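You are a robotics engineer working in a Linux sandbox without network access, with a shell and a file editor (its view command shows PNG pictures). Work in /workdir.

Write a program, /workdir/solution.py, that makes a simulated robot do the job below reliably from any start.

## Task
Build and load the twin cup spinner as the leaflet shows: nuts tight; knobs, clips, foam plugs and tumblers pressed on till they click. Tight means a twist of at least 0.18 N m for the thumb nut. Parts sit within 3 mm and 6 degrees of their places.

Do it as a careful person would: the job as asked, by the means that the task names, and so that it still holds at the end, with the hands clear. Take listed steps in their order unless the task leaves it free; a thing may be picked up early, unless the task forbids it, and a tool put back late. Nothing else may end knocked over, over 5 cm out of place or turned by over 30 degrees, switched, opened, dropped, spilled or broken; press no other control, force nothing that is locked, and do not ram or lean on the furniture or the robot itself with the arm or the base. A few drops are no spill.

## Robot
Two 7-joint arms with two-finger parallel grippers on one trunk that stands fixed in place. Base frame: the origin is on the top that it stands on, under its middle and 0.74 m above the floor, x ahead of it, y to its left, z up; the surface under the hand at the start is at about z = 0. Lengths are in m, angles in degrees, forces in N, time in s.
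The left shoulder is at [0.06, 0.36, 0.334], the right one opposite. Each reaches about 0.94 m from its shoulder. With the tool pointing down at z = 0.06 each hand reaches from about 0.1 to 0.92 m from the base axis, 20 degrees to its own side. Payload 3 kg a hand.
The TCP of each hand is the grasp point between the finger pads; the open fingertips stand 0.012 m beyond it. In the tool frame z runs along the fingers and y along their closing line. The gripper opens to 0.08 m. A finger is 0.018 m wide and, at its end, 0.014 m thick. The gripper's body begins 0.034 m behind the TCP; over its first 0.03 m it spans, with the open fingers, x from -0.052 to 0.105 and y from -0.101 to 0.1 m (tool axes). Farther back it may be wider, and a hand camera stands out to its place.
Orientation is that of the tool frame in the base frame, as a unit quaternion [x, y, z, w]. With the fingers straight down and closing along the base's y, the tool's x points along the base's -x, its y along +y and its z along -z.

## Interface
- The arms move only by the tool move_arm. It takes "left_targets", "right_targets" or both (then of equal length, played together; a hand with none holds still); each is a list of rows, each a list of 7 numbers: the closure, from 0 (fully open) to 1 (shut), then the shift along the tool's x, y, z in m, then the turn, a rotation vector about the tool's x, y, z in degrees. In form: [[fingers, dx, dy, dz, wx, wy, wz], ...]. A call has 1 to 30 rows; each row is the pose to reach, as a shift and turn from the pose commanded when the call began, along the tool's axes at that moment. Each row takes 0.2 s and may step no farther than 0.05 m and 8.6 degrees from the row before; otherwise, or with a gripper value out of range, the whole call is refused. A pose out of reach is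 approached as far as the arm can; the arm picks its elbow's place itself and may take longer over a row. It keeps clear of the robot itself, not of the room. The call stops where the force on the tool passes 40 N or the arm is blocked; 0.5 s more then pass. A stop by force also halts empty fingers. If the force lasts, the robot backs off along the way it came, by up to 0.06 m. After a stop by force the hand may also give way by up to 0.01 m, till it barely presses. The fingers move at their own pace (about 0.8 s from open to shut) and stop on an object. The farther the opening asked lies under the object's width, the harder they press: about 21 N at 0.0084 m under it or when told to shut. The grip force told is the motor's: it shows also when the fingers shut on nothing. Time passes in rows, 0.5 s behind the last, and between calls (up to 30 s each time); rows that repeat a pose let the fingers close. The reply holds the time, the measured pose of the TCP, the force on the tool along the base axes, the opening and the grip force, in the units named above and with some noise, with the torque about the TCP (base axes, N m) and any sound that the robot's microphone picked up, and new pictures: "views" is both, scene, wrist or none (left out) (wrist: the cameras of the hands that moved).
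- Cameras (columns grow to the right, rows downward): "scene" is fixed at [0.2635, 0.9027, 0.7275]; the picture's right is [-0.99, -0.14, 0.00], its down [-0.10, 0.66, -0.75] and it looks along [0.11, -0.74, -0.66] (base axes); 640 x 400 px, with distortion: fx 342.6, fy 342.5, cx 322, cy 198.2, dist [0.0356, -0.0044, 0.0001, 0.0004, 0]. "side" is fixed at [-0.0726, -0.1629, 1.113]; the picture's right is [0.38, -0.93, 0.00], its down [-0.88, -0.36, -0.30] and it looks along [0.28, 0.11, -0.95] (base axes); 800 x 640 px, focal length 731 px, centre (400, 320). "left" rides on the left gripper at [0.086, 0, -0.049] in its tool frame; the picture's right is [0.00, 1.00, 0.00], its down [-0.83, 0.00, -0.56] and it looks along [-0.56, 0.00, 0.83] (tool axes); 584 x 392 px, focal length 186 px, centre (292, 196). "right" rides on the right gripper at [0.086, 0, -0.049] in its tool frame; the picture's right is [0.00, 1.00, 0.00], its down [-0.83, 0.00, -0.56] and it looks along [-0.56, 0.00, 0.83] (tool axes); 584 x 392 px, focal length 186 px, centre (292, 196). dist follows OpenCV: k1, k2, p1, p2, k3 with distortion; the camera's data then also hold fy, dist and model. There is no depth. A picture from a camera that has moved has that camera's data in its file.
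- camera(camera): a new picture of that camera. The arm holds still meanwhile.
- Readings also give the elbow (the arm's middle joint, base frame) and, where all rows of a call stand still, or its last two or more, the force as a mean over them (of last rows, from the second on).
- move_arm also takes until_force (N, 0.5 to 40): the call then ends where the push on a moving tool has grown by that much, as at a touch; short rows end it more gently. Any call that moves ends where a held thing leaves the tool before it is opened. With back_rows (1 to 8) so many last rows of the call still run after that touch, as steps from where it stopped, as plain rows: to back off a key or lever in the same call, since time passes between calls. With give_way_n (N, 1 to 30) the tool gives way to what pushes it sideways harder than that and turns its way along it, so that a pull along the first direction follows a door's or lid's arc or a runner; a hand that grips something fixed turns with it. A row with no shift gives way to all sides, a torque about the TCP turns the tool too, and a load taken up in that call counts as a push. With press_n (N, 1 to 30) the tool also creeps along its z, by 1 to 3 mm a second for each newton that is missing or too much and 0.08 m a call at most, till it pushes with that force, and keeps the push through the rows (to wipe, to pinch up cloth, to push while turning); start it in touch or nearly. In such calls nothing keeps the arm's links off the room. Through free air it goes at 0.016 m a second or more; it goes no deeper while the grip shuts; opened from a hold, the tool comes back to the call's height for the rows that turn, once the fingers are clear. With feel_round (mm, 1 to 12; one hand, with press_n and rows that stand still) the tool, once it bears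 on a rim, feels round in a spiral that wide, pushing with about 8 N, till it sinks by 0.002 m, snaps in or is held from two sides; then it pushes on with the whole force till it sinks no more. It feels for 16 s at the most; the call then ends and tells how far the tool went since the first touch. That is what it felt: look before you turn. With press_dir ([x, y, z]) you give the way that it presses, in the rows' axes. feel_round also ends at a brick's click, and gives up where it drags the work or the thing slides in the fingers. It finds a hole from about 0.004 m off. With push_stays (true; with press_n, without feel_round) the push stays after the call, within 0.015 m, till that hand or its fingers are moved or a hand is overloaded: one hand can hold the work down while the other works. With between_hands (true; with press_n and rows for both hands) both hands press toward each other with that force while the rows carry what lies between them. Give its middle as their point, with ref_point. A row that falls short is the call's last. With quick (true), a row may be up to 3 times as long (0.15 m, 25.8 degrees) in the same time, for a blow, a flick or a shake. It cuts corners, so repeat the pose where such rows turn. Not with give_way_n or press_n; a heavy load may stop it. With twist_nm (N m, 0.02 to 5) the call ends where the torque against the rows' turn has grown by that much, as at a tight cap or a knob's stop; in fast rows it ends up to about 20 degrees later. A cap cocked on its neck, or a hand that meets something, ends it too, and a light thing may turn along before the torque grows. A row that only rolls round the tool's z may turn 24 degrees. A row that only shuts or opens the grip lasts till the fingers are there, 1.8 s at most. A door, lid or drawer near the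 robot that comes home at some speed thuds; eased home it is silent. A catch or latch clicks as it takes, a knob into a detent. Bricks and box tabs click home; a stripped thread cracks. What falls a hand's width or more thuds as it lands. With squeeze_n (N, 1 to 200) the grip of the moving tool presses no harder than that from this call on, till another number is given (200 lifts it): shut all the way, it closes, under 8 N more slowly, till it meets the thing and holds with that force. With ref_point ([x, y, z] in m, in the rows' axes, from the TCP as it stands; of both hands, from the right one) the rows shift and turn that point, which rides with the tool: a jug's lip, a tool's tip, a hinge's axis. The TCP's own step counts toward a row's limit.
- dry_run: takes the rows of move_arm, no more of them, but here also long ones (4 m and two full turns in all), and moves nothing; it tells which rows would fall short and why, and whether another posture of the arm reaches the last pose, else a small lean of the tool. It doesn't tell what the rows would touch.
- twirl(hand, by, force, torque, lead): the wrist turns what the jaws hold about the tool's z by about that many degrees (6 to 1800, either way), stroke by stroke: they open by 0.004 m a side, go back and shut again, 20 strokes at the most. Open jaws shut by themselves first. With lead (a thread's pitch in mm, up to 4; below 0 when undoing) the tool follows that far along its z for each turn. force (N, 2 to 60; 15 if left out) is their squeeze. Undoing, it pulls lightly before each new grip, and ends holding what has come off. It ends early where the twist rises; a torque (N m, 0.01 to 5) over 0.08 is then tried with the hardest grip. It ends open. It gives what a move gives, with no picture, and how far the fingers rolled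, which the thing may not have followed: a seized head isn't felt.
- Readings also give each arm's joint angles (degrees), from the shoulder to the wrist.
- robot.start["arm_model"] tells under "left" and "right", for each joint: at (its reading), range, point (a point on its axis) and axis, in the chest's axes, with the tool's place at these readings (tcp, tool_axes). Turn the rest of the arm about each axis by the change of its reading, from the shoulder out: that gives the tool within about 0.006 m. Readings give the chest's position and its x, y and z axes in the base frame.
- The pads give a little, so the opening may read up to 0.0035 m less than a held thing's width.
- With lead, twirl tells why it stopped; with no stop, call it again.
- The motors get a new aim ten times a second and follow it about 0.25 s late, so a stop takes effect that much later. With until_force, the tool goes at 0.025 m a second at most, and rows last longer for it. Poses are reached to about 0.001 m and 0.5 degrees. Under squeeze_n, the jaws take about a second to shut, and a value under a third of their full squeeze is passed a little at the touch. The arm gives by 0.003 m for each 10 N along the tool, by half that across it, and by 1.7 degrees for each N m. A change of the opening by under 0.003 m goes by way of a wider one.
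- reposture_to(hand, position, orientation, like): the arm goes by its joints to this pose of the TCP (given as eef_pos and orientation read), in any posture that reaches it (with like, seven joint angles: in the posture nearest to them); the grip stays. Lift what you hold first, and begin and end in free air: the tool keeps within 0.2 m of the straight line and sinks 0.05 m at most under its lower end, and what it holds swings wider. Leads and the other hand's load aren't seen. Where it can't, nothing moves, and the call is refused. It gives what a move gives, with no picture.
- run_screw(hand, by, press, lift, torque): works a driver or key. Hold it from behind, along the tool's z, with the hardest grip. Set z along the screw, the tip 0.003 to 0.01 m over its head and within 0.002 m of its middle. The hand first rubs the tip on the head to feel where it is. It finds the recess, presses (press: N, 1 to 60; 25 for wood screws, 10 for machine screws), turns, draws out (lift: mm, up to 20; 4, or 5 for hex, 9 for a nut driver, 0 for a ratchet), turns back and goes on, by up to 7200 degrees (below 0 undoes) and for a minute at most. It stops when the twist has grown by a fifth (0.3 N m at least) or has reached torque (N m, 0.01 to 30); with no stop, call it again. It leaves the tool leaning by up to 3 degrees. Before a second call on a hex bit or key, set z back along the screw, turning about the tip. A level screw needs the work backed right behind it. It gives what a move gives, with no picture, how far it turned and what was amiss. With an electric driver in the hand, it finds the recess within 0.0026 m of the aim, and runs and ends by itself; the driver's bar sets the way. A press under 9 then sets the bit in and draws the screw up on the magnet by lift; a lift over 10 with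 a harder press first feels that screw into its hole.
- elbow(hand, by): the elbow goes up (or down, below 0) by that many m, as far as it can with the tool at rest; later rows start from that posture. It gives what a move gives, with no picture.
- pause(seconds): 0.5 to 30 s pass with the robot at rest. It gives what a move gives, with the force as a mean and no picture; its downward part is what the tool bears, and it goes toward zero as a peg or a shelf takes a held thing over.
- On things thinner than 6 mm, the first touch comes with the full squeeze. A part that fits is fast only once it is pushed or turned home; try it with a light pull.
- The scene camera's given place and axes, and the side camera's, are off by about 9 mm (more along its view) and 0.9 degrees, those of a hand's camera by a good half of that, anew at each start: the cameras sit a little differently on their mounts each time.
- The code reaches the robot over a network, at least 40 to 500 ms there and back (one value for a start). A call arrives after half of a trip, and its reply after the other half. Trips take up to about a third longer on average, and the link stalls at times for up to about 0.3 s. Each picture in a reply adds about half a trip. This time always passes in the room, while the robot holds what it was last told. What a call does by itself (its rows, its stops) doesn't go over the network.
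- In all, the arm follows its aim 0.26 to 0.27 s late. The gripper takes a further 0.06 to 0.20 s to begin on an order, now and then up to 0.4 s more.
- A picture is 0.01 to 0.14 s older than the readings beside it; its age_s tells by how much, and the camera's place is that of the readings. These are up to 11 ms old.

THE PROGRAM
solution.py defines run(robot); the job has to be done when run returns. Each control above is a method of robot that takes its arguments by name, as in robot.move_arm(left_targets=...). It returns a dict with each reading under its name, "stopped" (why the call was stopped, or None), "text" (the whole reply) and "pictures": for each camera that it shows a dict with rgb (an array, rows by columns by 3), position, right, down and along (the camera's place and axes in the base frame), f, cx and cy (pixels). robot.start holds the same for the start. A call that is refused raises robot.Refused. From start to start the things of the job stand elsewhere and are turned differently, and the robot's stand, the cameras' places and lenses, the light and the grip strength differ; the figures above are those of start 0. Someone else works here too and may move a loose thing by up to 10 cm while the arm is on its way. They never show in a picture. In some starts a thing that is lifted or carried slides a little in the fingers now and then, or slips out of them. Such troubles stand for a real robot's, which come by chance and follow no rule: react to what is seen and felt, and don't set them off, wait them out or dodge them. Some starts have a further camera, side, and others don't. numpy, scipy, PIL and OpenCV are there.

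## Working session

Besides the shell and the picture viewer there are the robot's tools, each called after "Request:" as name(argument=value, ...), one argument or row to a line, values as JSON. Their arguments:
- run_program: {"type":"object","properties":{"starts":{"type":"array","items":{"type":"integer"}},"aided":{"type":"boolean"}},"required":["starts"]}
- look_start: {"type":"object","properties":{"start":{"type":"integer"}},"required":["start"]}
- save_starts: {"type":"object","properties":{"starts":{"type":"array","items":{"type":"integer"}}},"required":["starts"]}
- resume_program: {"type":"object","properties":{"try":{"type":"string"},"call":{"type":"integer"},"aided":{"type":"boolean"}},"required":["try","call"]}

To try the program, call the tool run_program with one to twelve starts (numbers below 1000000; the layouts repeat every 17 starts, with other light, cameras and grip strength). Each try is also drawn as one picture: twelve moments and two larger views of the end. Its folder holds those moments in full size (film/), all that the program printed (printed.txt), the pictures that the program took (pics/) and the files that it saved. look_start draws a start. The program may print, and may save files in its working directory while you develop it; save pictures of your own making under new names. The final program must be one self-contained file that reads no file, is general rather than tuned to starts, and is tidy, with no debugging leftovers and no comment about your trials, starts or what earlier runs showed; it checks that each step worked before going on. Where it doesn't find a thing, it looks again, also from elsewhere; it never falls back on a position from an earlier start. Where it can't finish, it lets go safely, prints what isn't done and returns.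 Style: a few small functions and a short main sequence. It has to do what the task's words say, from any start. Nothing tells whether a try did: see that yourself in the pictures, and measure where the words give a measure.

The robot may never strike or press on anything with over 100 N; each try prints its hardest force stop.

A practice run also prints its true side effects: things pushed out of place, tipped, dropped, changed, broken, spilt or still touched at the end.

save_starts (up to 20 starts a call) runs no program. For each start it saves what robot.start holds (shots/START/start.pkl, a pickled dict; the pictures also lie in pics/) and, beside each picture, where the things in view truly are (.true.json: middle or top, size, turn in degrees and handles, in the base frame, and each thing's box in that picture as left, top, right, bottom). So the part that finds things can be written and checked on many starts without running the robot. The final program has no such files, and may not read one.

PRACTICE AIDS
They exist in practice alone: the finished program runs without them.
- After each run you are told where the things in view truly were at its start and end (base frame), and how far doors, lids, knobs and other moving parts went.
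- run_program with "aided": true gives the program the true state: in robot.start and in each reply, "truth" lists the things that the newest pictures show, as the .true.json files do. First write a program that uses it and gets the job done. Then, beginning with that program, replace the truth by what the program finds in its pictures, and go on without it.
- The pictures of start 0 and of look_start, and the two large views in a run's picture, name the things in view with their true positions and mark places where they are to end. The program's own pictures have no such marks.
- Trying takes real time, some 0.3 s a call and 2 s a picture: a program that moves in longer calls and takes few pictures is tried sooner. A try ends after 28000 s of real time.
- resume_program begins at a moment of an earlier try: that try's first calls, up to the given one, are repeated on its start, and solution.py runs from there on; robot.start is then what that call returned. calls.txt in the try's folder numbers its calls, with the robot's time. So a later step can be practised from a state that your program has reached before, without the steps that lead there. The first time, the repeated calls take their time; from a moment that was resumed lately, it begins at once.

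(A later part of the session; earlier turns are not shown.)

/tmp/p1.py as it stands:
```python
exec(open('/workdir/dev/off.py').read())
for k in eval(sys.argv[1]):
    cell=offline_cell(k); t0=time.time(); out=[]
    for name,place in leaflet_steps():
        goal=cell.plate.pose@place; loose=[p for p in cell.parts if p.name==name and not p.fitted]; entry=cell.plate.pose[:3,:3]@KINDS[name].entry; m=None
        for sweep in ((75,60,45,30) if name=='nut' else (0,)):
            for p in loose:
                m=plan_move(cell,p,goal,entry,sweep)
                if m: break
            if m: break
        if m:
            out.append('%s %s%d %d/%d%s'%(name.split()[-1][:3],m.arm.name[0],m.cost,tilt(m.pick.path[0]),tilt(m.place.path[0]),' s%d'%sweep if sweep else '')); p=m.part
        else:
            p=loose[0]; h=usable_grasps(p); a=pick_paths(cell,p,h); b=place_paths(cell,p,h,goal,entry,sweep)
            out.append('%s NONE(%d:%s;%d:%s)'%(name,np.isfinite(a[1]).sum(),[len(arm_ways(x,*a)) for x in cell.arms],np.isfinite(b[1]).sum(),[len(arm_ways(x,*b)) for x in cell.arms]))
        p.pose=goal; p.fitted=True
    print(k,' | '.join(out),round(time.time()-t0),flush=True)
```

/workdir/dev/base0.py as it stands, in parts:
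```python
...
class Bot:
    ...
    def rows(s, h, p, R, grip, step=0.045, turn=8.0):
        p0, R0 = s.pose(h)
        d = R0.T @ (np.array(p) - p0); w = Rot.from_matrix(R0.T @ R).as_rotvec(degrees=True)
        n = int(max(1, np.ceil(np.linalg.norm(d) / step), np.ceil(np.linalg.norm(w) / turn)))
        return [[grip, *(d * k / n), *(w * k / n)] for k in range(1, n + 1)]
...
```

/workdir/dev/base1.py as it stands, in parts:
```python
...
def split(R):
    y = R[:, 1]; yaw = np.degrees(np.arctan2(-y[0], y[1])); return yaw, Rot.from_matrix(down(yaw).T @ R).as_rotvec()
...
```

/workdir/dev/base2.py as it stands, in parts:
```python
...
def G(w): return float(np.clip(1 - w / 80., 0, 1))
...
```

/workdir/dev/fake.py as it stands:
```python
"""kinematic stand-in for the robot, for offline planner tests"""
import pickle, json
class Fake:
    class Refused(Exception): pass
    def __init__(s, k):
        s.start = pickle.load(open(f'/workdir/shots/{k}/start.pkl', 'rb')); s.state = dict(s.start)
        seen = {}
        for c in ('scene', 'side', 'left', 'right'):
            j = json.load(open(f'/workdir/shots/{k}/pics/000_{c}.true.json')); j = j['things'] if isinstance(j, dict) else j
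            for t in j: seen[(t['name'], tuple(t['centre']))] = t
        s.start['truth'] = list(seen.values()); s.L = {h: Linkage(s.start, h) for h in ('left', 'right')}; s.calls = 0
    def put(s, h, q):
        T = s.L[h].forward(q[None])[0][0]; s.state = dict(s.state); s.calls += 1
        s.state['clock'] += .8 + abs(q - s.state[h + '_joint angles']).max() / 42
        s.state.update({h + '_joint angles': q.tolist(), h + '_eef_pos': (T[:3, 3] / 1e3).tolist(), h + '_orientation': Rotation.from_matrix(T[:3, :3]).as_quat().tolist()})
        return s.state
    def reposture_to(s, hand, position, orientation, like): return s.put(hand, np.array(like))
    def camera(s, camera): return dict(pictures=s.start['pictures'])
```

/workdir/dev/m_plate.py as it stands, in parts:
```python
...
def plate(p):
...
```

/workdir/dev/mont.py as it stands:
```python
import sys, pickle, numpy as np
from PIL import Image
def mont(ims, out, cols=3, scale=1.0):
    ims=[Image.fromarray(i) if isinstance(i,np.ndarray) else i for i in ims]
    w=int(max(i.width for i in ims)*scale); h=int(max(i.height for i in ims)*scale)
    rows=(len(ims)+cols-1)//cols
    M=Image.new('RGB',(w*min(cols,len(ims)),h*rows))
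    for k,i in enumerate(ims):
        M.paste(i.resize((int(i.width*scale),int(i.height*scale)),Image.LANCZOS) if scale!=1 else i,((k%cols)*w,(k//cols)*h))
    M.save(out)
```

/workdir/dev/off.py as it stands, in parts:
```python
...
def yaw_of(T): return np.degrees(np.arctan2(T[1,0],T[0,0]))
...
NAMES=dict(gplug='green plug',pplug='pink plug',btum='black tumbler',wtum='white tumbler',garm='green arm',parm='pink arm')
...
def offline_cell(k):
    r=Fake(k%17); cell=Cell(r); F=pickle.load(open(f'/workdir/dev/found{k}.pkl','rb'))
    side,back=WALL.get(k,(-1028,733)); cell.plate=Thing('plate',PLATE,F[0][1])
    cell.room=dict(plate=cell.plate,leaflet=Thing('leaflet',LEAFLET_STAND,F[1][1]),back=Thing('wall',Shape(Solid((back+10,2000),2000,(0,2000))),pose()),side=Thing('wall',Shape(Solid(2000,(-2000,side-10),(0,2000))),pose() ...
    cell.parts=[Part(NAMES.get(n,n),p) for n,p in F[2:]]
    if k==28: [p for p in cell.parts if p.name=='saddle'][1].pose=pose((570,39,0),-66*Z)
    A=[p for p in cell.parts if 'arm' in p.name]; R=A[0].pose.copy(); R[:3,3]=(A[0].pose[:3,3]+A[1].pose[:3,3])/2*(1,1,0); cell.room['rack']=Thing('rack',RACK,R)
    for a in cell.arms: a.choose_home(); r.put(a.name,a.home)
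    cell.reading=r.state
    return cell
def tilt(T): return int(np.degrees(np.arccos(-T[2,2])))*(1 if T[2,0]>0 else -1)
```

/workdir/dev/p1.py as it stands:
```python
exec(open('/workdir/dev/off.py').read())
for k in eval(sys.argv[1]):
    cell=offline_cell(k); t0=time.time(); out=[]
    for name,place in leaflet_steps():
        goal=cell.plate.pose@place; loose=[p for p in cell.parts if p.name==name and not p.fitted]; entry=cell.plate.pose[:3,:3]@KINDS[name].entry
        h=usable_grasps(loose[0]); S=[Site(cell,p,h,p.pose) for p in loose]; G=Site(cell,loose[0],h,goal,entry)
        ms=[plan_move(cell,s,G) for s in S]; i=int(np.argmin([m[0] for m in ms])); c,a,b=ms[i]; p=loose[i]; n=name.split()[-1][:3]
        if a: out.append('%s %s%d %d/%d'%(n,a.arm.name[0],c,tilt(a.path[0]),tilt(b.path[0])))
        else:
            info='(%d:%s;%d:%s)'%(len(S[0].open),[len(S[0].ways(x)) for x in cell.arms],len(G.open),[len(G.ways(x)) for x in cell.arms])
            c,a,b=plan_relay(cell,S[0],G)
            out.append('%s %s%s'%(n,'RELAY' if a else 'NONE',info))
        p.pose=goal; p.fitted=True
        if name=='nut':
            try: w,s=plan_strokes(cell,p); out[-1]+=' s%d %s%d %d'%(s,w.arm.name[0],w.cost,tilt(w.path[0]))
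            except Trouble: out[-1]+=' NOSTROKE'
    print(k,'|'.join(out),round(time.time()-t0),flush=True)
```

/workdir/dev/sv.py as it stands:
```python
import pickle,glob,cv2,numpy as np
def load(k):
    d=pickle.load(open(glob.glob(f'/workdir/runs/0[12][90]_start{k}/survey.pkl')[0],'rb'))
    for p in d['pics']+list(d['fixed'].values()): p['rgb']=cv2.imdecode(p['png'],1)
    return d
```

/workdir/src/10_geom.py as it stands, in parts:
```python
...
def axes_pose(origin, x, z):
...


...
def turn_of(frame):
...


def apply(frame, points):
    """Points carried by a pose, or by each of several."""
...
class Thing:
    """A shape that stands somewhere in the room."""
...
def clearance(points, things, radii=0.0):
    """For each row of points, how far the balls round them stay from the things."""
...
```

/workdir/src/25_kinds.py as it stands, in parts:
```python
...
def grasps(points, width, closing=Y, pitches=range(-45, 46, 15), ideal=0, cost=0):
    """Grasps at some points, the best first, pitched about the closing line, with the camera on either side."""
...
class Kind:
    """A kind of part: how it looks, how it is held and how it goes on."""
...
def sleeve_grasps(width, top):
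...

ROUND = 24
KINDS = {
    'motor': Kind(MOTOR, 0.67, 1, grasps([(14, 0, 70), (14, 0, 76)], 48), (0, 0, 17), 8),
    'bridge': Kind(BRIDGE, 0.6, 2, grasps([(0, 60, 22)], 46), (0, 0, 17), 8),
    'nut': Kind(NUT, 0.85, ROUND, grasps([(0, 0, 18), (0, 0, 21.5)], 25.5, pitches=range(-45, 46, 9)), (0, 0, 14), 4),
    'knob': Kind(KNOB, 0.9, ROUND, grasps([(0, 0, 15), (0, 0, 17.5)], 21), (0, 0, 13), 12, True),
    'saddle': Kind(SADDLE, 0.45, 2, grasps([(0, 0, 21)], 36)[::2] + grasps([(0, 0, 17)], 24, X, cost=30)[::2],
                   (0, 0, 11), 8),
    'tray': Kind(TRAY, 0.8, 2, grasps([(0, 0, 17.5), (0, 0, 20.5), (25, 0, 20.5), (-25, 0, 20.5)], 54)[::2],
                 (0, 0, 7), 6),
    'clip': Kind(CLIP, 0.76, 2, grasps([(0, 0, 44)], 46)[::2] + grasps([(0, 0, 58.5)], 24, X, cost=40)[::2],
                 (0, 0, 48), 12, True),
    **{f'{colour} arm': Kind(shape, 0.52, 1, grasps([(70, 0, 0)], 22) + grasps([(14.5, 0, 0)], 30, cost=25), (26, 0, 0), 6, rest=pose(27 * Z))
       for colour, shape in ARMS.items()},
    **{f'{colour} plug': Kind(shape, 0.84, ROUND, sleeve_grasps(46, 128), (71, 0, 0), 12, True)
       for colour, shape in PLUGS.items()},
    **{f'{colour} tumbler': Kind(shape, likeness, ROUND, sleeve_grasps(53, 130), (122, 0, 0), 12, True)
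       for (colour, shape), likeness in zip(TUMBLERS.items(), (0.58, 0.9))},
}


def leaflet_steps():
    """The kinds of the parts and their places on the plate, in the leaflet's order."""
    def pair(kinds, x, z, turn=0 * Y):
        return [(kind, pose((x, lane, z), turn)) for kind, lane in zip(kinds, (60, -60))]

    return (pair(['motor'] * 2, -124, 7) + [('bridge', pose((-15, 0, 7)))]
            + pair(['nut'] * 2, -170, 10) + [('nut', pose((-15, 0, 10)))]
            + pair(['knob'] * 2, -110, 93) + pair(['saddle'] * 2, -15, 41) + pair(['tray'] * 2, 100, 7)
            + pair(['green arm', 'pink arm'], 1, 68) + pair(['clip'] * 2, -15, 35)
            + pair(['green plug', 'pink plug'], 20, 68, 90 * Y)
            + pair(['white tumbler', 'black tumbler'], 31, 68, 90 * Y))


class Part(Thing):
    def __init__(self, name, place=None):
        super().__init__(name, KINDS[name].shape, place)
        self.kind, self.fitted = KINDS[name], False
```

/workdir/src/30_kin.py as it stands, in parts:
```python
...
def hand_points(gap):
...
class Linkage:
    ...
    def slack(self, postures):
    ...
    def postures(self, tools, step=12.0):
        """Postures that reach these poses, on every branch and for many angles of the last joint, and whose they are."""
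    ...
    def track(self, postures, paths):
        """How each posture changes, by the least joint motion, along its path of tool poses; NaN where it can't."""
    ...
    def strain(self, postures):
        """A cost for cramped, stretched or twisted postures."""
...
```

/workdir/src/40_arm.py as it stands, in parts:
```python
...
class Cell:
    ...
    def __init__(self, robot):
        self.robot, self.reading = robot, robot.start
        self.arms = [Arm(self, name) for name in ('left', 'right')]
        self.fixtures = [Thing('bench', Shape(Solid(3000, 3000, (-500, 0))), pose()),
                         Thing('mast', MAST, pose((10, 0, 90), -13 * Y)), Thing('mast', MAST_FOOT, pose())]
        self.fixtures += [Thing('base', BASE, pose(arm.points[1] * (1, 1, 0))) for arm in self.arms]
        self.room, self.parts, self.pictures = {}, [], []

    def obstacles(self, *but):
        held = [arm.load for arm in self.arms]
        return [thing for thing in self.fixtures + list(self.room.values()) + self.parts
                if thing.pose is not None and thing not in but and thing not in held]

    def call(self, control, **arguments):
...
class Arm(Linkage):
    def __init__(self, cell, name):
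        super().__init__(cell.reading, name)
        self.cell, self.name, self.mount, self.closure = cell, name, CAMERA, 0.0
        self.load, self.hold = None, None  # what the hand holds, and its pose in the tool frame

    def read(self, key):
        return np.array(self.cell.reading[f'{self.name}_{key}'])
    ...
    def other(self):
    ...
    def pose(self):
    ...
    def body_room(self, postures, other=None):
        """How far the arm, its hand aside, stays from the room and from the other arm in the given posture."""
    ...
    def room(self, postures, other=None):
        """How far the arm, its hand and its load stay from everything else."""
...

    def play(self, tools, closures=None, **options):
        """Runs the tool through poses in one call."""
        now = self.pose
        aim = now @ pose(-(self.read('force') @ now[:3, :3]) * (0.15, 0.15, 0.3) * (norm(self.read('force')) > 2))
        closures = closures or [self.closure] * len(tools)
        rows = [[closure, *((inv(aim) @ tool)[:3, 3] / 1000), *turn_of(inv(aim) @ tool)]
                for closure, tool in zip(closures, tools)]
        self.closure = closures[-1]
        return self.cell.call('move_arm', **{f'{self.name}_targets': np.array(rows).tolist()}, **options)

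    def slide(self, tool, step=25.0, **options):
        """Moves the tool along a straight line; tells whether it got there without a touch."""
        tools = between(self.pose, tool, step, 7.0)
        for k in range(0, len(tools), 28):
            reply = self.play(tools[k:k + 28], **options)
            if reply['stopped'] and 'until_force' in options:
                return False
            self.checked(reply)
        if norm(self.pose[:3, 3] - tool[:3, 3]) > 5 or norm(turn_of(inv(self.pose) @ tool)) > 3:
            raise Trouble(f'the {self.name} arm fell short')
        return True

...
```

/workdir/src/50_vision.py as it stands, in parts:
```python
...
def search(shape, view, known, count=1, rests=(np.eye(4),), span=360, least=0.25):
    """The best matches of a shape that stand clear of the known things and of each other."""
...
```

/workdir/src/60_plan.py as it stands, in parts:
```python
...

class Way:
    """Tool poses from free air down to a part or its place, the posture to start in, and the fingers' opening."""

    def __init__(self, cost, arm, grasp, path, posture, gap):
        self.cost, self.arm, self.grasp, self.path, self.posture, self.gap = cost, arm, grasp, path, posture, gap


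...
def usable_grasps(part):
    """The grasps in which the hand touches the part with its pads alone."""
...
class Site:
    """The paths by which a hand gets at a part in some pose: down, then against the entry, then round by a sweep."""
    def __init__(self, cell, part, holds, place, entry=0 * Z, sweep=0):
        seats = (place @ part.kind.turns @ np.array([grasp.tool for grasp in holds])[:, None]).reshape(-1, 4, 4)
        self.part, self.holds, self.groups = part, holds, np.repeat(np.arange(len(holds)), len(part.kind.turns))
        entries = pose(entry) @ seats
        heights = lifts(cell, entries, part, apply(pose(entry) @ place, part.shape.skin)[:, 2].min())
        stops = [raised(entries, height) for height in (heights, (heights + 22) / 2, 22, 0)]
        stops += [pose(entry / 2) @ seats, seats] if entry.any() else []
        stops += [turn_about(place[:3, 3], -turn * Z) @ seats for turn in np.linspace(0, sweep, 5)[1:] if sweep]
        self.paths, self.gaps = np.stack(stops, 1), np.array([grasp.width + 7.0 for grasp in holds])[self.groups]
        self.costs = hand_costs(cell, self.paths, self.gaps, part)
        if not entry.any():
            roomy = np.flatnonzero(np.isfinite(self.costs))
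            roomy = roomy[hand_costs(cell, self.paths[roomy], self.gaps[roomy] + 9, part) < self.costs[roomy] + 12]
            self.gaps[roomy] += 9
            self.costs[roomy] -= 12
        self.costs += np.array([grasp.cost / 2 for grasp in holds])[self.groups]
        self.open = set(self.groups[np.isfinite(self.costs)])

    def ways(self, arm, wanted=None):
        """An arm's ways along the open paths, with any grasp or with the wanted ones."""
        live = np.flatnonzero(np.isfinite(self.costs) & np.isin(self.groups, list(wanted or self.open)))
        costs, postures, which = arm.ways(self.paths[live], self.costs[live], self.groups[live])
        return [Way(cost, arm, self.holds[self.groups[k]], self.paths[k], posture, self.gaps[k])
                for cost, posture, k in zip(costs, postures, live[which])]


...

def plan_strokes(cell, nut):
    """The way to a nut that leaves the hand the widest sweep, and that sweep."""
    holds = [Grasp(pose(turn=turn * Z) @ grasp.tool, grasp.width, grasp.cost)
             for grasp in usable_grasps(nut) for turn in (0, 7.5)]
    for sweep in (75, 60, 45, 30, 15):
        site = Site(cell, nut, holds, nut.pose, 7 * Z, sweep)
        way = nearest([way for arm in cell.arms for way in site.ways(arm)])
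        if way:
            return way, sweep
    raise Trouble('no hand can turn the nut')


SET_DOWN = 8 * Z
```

```bash
cd /workdir; python - <<'EOF'
s=open('/workdir/src/25_kinds.py').read()
a=s.index("ROUND = 24"); b=s.index("def leaflet_steps")
s=s[:a]+'''ROUND = 24
NUT_TRAVEL = 6.7  # how far a nut runs down its stud
KINDS = {
    'motor': Kind(MOTOR, 0.67, 1, grasps([(14, 0, 70), (14, 0, 76)], 48) + grasps([(14, 0, 88.5)], 44, X, cost=80),
                  (0, 0, 17), 8),
    'bridge': Kind(BRIDGE, 0.6, 2, grasps([(0, 60, 22)], 46) + grasps([(0, 60, 22)], 24, X, cost=60), (0, 0, 17), 8),
    'nut': Kind(NUT, 0.85, ROUND, grasps([(0, 0, 18), (0, 0, 21.5)], 25.5, pitches=range(-63, 64, 9)), (0, 0, 7.5), 4),
    'knob': Kind(KNOB, 0.9, ROUND, grasps([(0, 0, 15), (0, 0, 17.5)], 21), (0, 0, 13), 12, True),
    'saddle': Kind(SADDLE, 0.45, 2, grasps([(0, 0, 21), (0, 0, 26)], 36)[::2]
                   + grasps([(0, 0, 17), (0, 14, 24), (0, -14, 24)], 24, X, cost=50)[::2], (0, 0, 11), 8),
    'tray': Kind(TRAY, 0.8, 2, grasps([(0, 0, 17.5), (0, 0, 20.5), (25, 0, 20.5), (-25, 0, 20.5)], 54)[::2],
                 (0, 0, 7), 6),
    'clip': Kind(CLIP, 0.76, 2, grasps([(0, 0, 44)], 46)[::2]
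                 + grasps([(0, 0, 59.5), (0, 19, 55), (0, -19, 55)], 24, X, cost=80)[::2], (0, 0, 48), 12, True),
    **{f'{colour} arm': Kind(shape, 0.52, 1, grasps([(70, 0, 0), (76, 0, 0)], 22, pitches=range(-60, 61, 15))
                             + grasps([(14.5, 0, 0)], 30, cost=40), (26, 0, 0), 6, rest=pose(27 * Z))
       for colour, shape in ARMS.items()},
    **{f'{colour} plug': Kind(shape, 0.84, ROUND, sleeve_grasps(46, 128), (71, 0, 0), 12, True)
       for colour, shape in PLUGS.items()},
    **{f'{colour} tumbler': Kind(shape, likeness, ROUND, sleeve_grasps(53, 130), (122, 0, 0), 12, True)
       for (colour, shape), likeness in zip(TUMBLERS.items(), (0.58, 0.9))},
}


'''+s[b:]
s=s.replace("pair(['nut'] * 2, -170, 10) + [('nut', pose((-15, 0, 10)))]","pair(['nut'] * 2, -170, 10 + NUT_TRAVEL) + [('nut', pose((-15, 0, 10 + NUT_TRAVEL)))]")
a=s.index("class Part")
s=s[:a]+'''class Part(Thing):
    """A part of the kit. Once fitted, it has a place on the plate; while astray, it is not where its pose says."""

    def __init__(self, name):
        super().__init__(name, KINDS[name].shape)
        self.kind, self.place, self.astray = KINDS[name], None, False
'''
open('/workdir/src/25_kinds.py','w').write(s)

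s=open('/workdir/src/60_plan.py').read()
s=s.replace('''    def __init__(self, cost, arm, grasp, path, posture, gap):
        self.cost, self.arm, self.grasp, self.path, self.posture, self.gap = cost, arm, grasp, path, posture, gap
''','''    def __init__(self, site, k, arm, cost, posture):
        self.part, self.grasp, self.path, self.gap = site.part, site.holds[site.groups[k]], site.paths[k], site.gaps[k]
        self.arm, self.cost, self.posture, self.entry = arm, cost, posture, site.entry
        self.place = site.seats[k] @ inv(self.grasp.tool)
''')
s=s.replace('''        return [Way(cost, arm, self.holds[self.groups[k]], self.paths[k], posture, self.gaps[k])
                for cost, posture, k in zip(costs, postures, live[which])]''','''        return [Way(self, k, arm, cost, posture) for k, cost, posture in zip(live[which], costs, postures)]''')
s=s.replace('''        self.part, self.holds, self.groups = part, holds, np.repeat(np.arange(len(holds)), len(part.kind.turns))
''','''        self.part, self.holds, self.seats, self.entry = part, holds, seats, entry
        self.groups = np.repeat(np.arange(len(holds)), len(part.kind.turns))
''')
s=s.replace('''        self.open = set(''','''        for tool in cell.failures:
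            self.costs += 60 * (abs(inv(tool) @ self.paths[:, 3] - np.eye(4))[:, :3] < (0.2, 0.2, 0.2, 15)).all((1, 2))
        self.open = set(''')
s=s.replace("\n\nSET_DOWN = 8 * Z\n","").replace("class Way:","SET_DOWN = 8 * Z\n\n\nclass Way:")
s=s.replace('''def plan_strokes(cell, nut):''','''def plan_strokes(cell, nut, seat):''').replace("site = Site(cell, nut, holds, nut.pose, 7 * Z, sweep)","site = Site(cell, nut, holds, seat, NUT_TRAVEL * Z, sweep)")
open('/workdir/src/60_plan.py','w').write(s)

s=open('/workdir/src/40_arm.py').read()
s=s.replace("self.room, self.parts, self.pictures = {}, [], []","self.room, self.parts, self.plate = {}, [], Thing('plate', PLATE)\n        self.failures = []  # tool poses in which something went wrong")
s=s.replace("self.fixtures + list(self.room.values()) + self.parts","(*self.fixtures, *self.room.values(), self.plate, *self.parts)")
s=s.replace("        self.load, self.hold = None, None  # what the hand holds, and its pose in the tool frame\n","        self.load, self.hold = None, None  # what the hand holds, and its pose in the tool frame\n        self.home, self.trail = None, []  # the posture to wait in; the poses that lead back to free air\n")
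a=s.index("    def play(self"); b=s.index("    def slide(self")
s=s[:a]+'''    def play(self, tools, closures=None, start=None, **options):
        """Runs the tool through poses in one call; start is the commanded pose, if that isn't the measured one."""
        steps = inv(self.pose if start is None else start) @ np.array(tools)
        closures = closures or [self.closure] * len(tools)
        rows, self.closure = np.c_[closures, steps[:, :3, 3] / 1000, turn_of(steps)], closures[-1]
        return self.cell.call('move_arm', **{f'{self.name}_targets': rows.tolist()}, **options)

'''+s[b:]
open('/workdir/src/40_arm.py','w').write(s)

s=open('/workdir/dev/off.py').read()
s=s.replace("cell.plate=Thing('plate',PLATE,F[0][1])","cell.plate.pose=F[0][1]").replace("dict(plate=cell.plate,","dict(").replace("cell.parts=[Part(NAMES.get(n,n),p) for n,p in F[2:]]","cell.parts=[Part(NAMES.get(n,n)) for n,p in F[2:]]\n    for q,(n,p) in zip(cell.parts,F[2:]): q.pose=p")
open('/workdir/dev/off.py','w').write(s)
s=open('/workdir/dev/p1.py').read()
s=s.replace("not p.fitted","p.place is None").replace("p.fitted=True","p.place=place").replace("plan_strokes(cell,p)","plan_strokes(cell,p,pose(-6.7*Z)@goal)")
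open('/workdir/dev/p1.py','w').write(s)
EOF
export OMP_NUM_THREADS=1; (timeout 570 python dev/p1.py "[17,18,19,20,21,22,23,24]" > /tmp/o1 2>&1 &  timeout 570 python dev/p1.py "range(25,34)" > /tmp/o2 2>&1; wait); cat /tmp/o1 /tmp/o2 | python -c "
import sys,re
for l in sys.stdin:
    P=l.strip().split('|'); print(l[:2],[p for p in P if 'NO' in p or 'REL' in p or re.search(r's(15|30)|[lr][12]\d\d',p) and not re.search(r'^\w+ [lr]1[0-5]\d [^s]*$',p)] if len(P)>5 else l)"
```

```text
17 ['mot NONE(1:[0, 0];30:[39, 115])', 'nut l99 54/54 s30 l91 45']
18 ['nut l75 45/45 s75 l101 -27', 'nut NONE(19:[497, 0];7:[0, 0]) NOSTROKE']
<s <string>:50: RuntimeWarning: invalid value encountered in arccos

Tr Traceback (most recent call last):

     File "/workdir/dev/p1.py", line 8, in <module>

       if a: out.append('%s %s%d %d/%d'%(n,a.arm.name[0],c,tilt(a.path[0]),tilt(b.path[0])))

                                                           ~~~~^^^^^^^^^^^

     File "<string>", line 50, in tilt

Va ValueError: cannot convert float NaN to integer

25 ['nut r48 27/26 s15 r50 26', 'sad r194 29/29', 'tra RELAY(18:[0, 62];17:[8, 5])', 'arm RELAY(10:[0, 57];28:[26, 16])']
<s <string>:50: RuntimeWarning: invalid value encountered in arccos

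Tr Traceback (most recent call last):

     File "/workdir/dev/p1.py", line 8, in <module>

       if a: out.append('%s %s%d %d/%d'%(n,a.arm.name[0],c,tilt(a.path[0]),tilt(b.path[0])))

                                                           ~~~~^^^^^^^^^^^

     File "<string>", line 50, in tilt

Va ValueError: cannot convert float NaN to integer
```

```bash
cd /workdir; sed -i 's/np.arccos(-T\[2,2\])))/np.arccos(np.clip(-T[2,2],-1,1)))+.5)/' dev/off.py; cat > /tmp/n2.py <<'EOF'
exec(open('/workdir/dev/off.py').read())
def setup(k,n):
    cell=offline_cell(k)
    for name,place in leaflet_steps()[:n]:
        p=[p for p in cell.parts if p.name==name and p.place is None][0]; p.pose=cell.plate.pose@place; p.place=place
    return cell,p
def blockers(cell,part,tool,gap):
    pts=apply(tool,hand_points(gap)); return {t.name:round(float(clearance(pts[None],[t])[0]),1) for t in cell.obstacles(part) if clearance(pts[None],[t])[0]<3}
if __name__=='__main__' and len(sys.argv)==1:
  for k in (20,25,17,18):
    cell,nut=setup(k,4 if k in (20,25) else 5 if k==17 else 6); seat=pose(-6.7*Z)@nut.pose
    print(k,cell.plate.pose[:2,3],yaw_of(cell.plate.pose),'leaflet',cell.room['leaflet'].pose[:2,3]-cell.plate.pose[:2,3],yaw_of(cell.room['leaflet'].pose))
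    for pitch in ((27,45,63) if k!=18 else (9,18)):
      for side in (1,-1):
        g=pose((0,0,21.5),pitch*Y)@axes_pose(np.zeros(3),side*np.cross(Z,Y),-Z); out=[]
        for a in (range(120,241,15) if k!=18 else (-22,0,22)):
            T=seat@pose(turn=a*Z)@g; b=blockers(cell,nut,T,32.5); r=[]
            for arm in cell.arms:
                q,_=arm.postures(T[None]); r.append(int(arm.body_room(q,arm.other.home).max()) if len(q) else '-')
            out.append('%d:%s'%(a,','.join(x[:4] for x in b) or '%s/%s'%tuple(r)))
        print('  ',pitch,side,' '.join(out))
EOF
OMP_NUM_THREADS=1 python /tmp/n2.py
```

```text
20 [ 371.23 -202.56] -98.19806644381109 leaflet [145.8  -17.49] -1.2877237101949623
   27 1 120:moto,clip 135:40/40 150:leaf 165:leaf,moto 180:leaf,moto 195:leaf,moto 210:moto 225:moto,clip 240:moto,clip
   27 -1 120:leaf,moto,clip 135:40/40 150:leaf,clip 165:leaf,clip 180:leaf,clip 195:leaf,clip 210:moto,knob 225:moto,clip 240:moto,clip
   45 1 120:leaf,clip 135:leaf,clip 150:leaf,clip 165:leaf,clip 180:leaf,clip 195:clip 210:clip 225:moto,clip 240:moto,clip
   45 -1 120:benc,leaf,clip 135:benc,leaf,clip 150:benc,leaf,clip 165:benc,leaf,clip 180:benc,leaf,clip 195:benc,clip,knob 210:benc,clip,knob 225:benc,moto,clip,knob 240:benc,moto,clip
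   63 1 120:leaf,clip 135:leaf,clip 150:leaf,clip 165:leaf,clip 180:leaf,clip 195:clip,knob 210:clip,knob 225:moto,clip,knob 240:plat,moto,clip
   63 -1 120:benc,leaf,clip 135:benc,leaf,clip 150:benc,leaf,clip 165:benc,leaf,clip 180:benc,leaf,clip 195:benc,clip 210:benc,clip,knob 225:benc,moto,clip,knob 240:benc,moto,clip
25 [ 365.13 -319.86] -97.81221822554551 leaflet [150.55  10.08] -0.14086636989476306
   27 1 120:moto 135:40/40 150:leaf 165:leaf,moto 180:leaf,moto 195:moto 210:moto 225:moto,clip 240:moto,clip
   27 -1 120:leaf,moto 135:leaf 150:leaf,clip 165:leaf,clip 180:leaf,clip 195:knob 210:moto,knob 225:moto,clip 240:moto,clip
   45 1 120:leaf,clip 135:leaf 150:leaf,clip 165:leaf,clip 180:leaf,clip 195:leaf 210:clip 225:moto,clip 240:moto,clip
   45 -1 120:benc,leaf,clip 135:benc,leaf 150:benc,leaf,clip 165:benc,leaf,clip 180:benc,leaf,clip 195:benc,leaf,knob 210:benc,clip,knob 225:benc,moto,clip 240:benc,moto,clip
   63 1 120:leaf,clip 135:leaf,clip 150:leaf,clip 165:leaf,clip 180:leaf,clip 195:leaf,clip 210:clip 225:moto,clip 240:plat,moto,clip
   63 -1 120:benc,leaf,clip 135:benc,leaf,clip 150:benc,leaf,clip 165:benc,leaf,clip 180:benc,leaf,clip 195:benc,leaf,clip,knob 210:benc,clip,knob 225:benc,moto,clip 240:benc,moto,clip
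17 [290.28  96.06] -97.24146697673824 leaflet [185.02  -9.3 ] -2.79920432086998
   27 1 120:moto 135:moto 150:moto 165:moto 180:moto 195:moto 210:38/-13 225:-/-21 240:moto
   27 -1 120:moto 135:moto 150:moto 165:40/13 180:40/-2 195:40/-12 210:38/-13 225:-/-21 240:moto
   45 1 120:moto 135:moto 150:40/- 165:40/- 180:40/- 195:40/- 210:base 225:base 240:-/-54
   45 -1 120:benc,moto 135:benc,moto 150:benc 165:benc 180:benc 195:benc 210:benc,base 225:benc,base 240:benc
   63 1 120:plat,moto 135:moto,nut 150:nut 165:40/- 180:40/- 195:23/- 210:base 225:base 240:-68/-68
   63 -1 120:benc,moto 135:benc,moto,nut 150:benc,nut 165:benc 180:benc 195:benc 210:benc,base 225:benc,base 240:benc
18 [288.42  80.98] -76.34438055542897 leaflet [233.16   3.48] -0.24580071883505303
   9 1 -22:moto 0:40/40 22:moto
   9 -1 -22:moto 0:40/40 22:moto
   18 1 -22:brid 0:40/40 22:brid
   18 -1 -22:brid 0:40/40 22:brid
```

```bash
cd /workdir; cat > /tmp/n3.py <<'EOF'
sys_argv=1
import sys; sys.argv.append('x')
exec(open('/tmp/n2.py').read())
cell,nut=setup(18,6); h=usable_grasps(nut); G=Site(cell,nut,h,nut.pose,7.5*Z)
live=np.flatnonzero(np.isfinite(G.costs)); print([(tilt(G.paths[k,-1]),int(yaw_of(inv(cell.plate.pose)@G.paths[k,-1]))) for k in live][:40], G.paths[live[0],:,:3,3])
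for arm in cell.arms:
    q,w=arm.postures(G.paths[live,0]); r=arm.body_room(q,arm.other.home); tr=arm.track(q,G.paths[live][w,1:]); print(arm.name,len(q),(r>10).sum(),(arm.slack(tr).min(1)>3).sum(),arm.other.home)
    o=np.argsort(arm.strain(q))[:5]; print(q[o].round(),r[o],arm.slack(tr[o]))
EOF
OMP_NUM_THREADS=1 python /tmp/n3.py
```

```text
[(-27, -15), (-27, 0), (-27, 14), (-27, 30), (-18, -180), (-18, -15), (-18, 0), (-18, 15), (-18, 104), (-9, -180), (-9, -15), (-9, 0), (-9, 14), (0, -180), (0, -90), (0, -15), (0, 0), (0, 15), (0, 90), (9, -180), (9, 0), (18, -180), (18, -165), (18, -74), (18, 0), (18, 165), (27, -180), (27, -165), (27, -150), (27, 165), (36, -180), (45, 180), (54, 180), (-27, -29), (-27, -15), (-27, 0), (-27, 14), (-27, 30), (-18, -180), (-18, -15)] [[284.88  95.55 145.48]
 [284.88  95.55 104.58]
 [284.88  95.55  63.68]
 [284.88  95.55  41.68]
 [284.88  95.55  37.93]
 [284.88  95.55  34.18]]
left 1089 945 715 [  0. -25.   0. 115.   0.  85.   0.]
[[ 55.   5.   1. 142. -13.  68. -12.]
 [ 53.   5.   3. 142. -13.  68. -12.]
 [ 65.  10.  -8. 136. -13.  77. -12.]
 [ 66.   6. -17. 140.   3.  70.   0.]
 [ 65.  11.  -8. 136. -13.  77. -12.]] [40. 40. 40. 40. 40.] [[31.88 31.78 32.51 33.25 33.39 33.55]
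 [31.93 31.77 32.45 33.15 33.3  33.45]
 [37.92 37.92 38.7  39.45 39.6  39.75]
 [33.9  33.66 34.25 34.92 35.05 35.19]
 [37.88 37.95 38.8  39.58 39.74 39.9 ]]
right 1172 970 996 [-75. -25.   0. 115.   0.  85.   0.]
[[  60.   11.    4.  136.   -1.   33.  -24.]
 [  60.   10.    4.  136.   -1.   34.  -24.]
 [  62.   17.   -1.  124.   12.   55.   24.]
 [  62.   17.   -1.  124.   12.   55. -156.]
 [  63.   17.   -2.  124.   12.   56.   24.]] [40. 40. 40. 40. 40.] [[38.11 38.15 38.99 39.76 39.91 40.07]
 [38.14 38.12 38.89 39.62 39.77 39.92]
 [50.18 50.01 50.6  51.23 51.35 51.49]
 [50.18 50.01 50.6  50.03 49.92 49.82]
 [50.24 50.01 50.53 51.12 51.25 51.37]]
```

```bash
cd /workdir; cat > /tmp/n3.py <<'EOF'
import sys; sys.argv.append('x')
exec(open('/tmp/n2.py').read())
cell,nut=setup(18,5); seat=pose(-6.7*Z)@nut.pose; print(seat[:3,3])
for pitch in (9,18,27,36,45,54,63):
  for side in (1,-1):
    g=pose((0,0,21.5),pitch*Y)@axes_pose(np.zeros(3),side*np.cross(Z,Y),-Z); out=[]
    for a in range(135,241,8):
        T=seat@pose(turn=a*Z)@g; b=blockers(cell,nut,T,32.5); r=[]
        for arm in cell.arms:
            q,_=arm.postures(T[None],5); r.append(int(arm.body_room(q,arm.other.home).max()) if len(q) else '-')
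        out.append('%d:%s'%(a,','.join(x[:3] for x in b) or '%s/%s'%tuple(r)))
    print('  ',pitch,side,' '.join(out))
EOF
OMP_NUM_THREADS=1 python /tmp/n3.py
```

```text
[189.98 232.01   9.48]
   9 1 135:mot 143:mot 151:mot 159:mot 167:mot 175:mot 183:mot 191:mot 199:mot 207:mot 215:mot 223:mot 231:mot 239:mot
   9 -1 135:mot 143:mot 151:mot 159:mot 167:mot 175:mot 183:mot 191:bas,mot 199:bas,mot 207:bas,mot 215:bas,mot 223:bas,mot 231:bas,mot 239:mot
   18 1 135:mot 143:bas,mot 151:bas,mot 159:bas,mot 167:bas,mot 175:mot 183:mot 191:mot 199:mot 207:mot 215:mot 223:mot 231:mot 239:mot
   18 -1 135:mot 143:bas,mot 151:bas,mot 159:bas,mot 167:bas,mot 175:mot 183:mot 191:bas,mot 199:bas,mot 207:bas,mot 215:bas,mot 223:bas,mot 231:bas,mot 239:mot
   27 1 135:mot 143:bas,mot 151:bas,mot 159:bas 167:bas,mot 175:bas,mot 183:bas,mot 191:mot 199:mot 207:-/-39 215:-/-40 223:-/-35 231:mot 239:mot
   27 -1 135:mot 143:bas,mot 151:bas,mot 159:bas 167:bas 175:bas 183:bas 191:bas 199:bas 207:bas 215:bas 223:bas 231:bas,mot 239:bas,mot
   36 1 135:mot 143:bas,mot 151:bas,mot 159:bas 167:bas 175:bas 183:bas 191:bas 199:-/-59 207:-/-71 215:-/-72 223:-/-62 231:bas 239:bas,mot
   36 -1 135:ben,mot 143:ben,bas,mot 151:ben,bas,mot 159:ben,bas 167:ben,bas 175:ben,bas 183:ben,bas 191:ben,bas 199:ben,bas 207:ben,bas 215:ben,bas 223:ben,bas 231:ben,bas 239:ben,bas,mot
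   45 1 135:mot 143:bas,mot 151:bas 159:bas 167:bas 175:bas 183:bas 191:bas 199:bas 207:bas 215:bas 223:bas 231:bas 239:bas
   45 -1 135:ben,mot 143:ben,bas,mot 151:ben,bas 159:ben,bas 167:ben,bas 175:ben,bas 183:ben,bas 191:ben,bas 199:ben,bas 207:ben,bas 215:ben,bas 223:ben,bas 231:ben,bas 239:ben,bas
   54 1 135:mot 143:bas,mot 151:bas 159:bas,nut 167:bas 175:bas 183:bas 191:bas 199:bas 207:bas 215:bas 223:bas 231:bas 239:bas
   54 -1 135:ben,mot 143:ben,bas,mot 151:ben,bas 159:ben,bas,nut 167:ben,bas 175:ben,bas 183:ben,bas 191:ben,bas 199:ben,bas 207:ben,bas 215:ben,bas 223:ben,bas 231:ben,bas 239:ben,bas
   63 1 135:bas,mot,nut 143:bas,mot,nut 151:bas,nut 159:bas,nut 167:bas 175:bas 183:bas 191:bas 199:bas 207:bas 215:bas 223:bas 231:bas 239:bas
   63 -1 135:ben,bas,mot,nut 143:ben,bas,mot,nut 151:ben,bas,nut 159:ben,bas,nut 167:ben,bas 175:ben,bas 183:ben,bas 191:ben,bas 199:ben,bas 207:ben,bas 215:ben,bas 223:ben,bas 231:ben,bas 239:ben,bas
```

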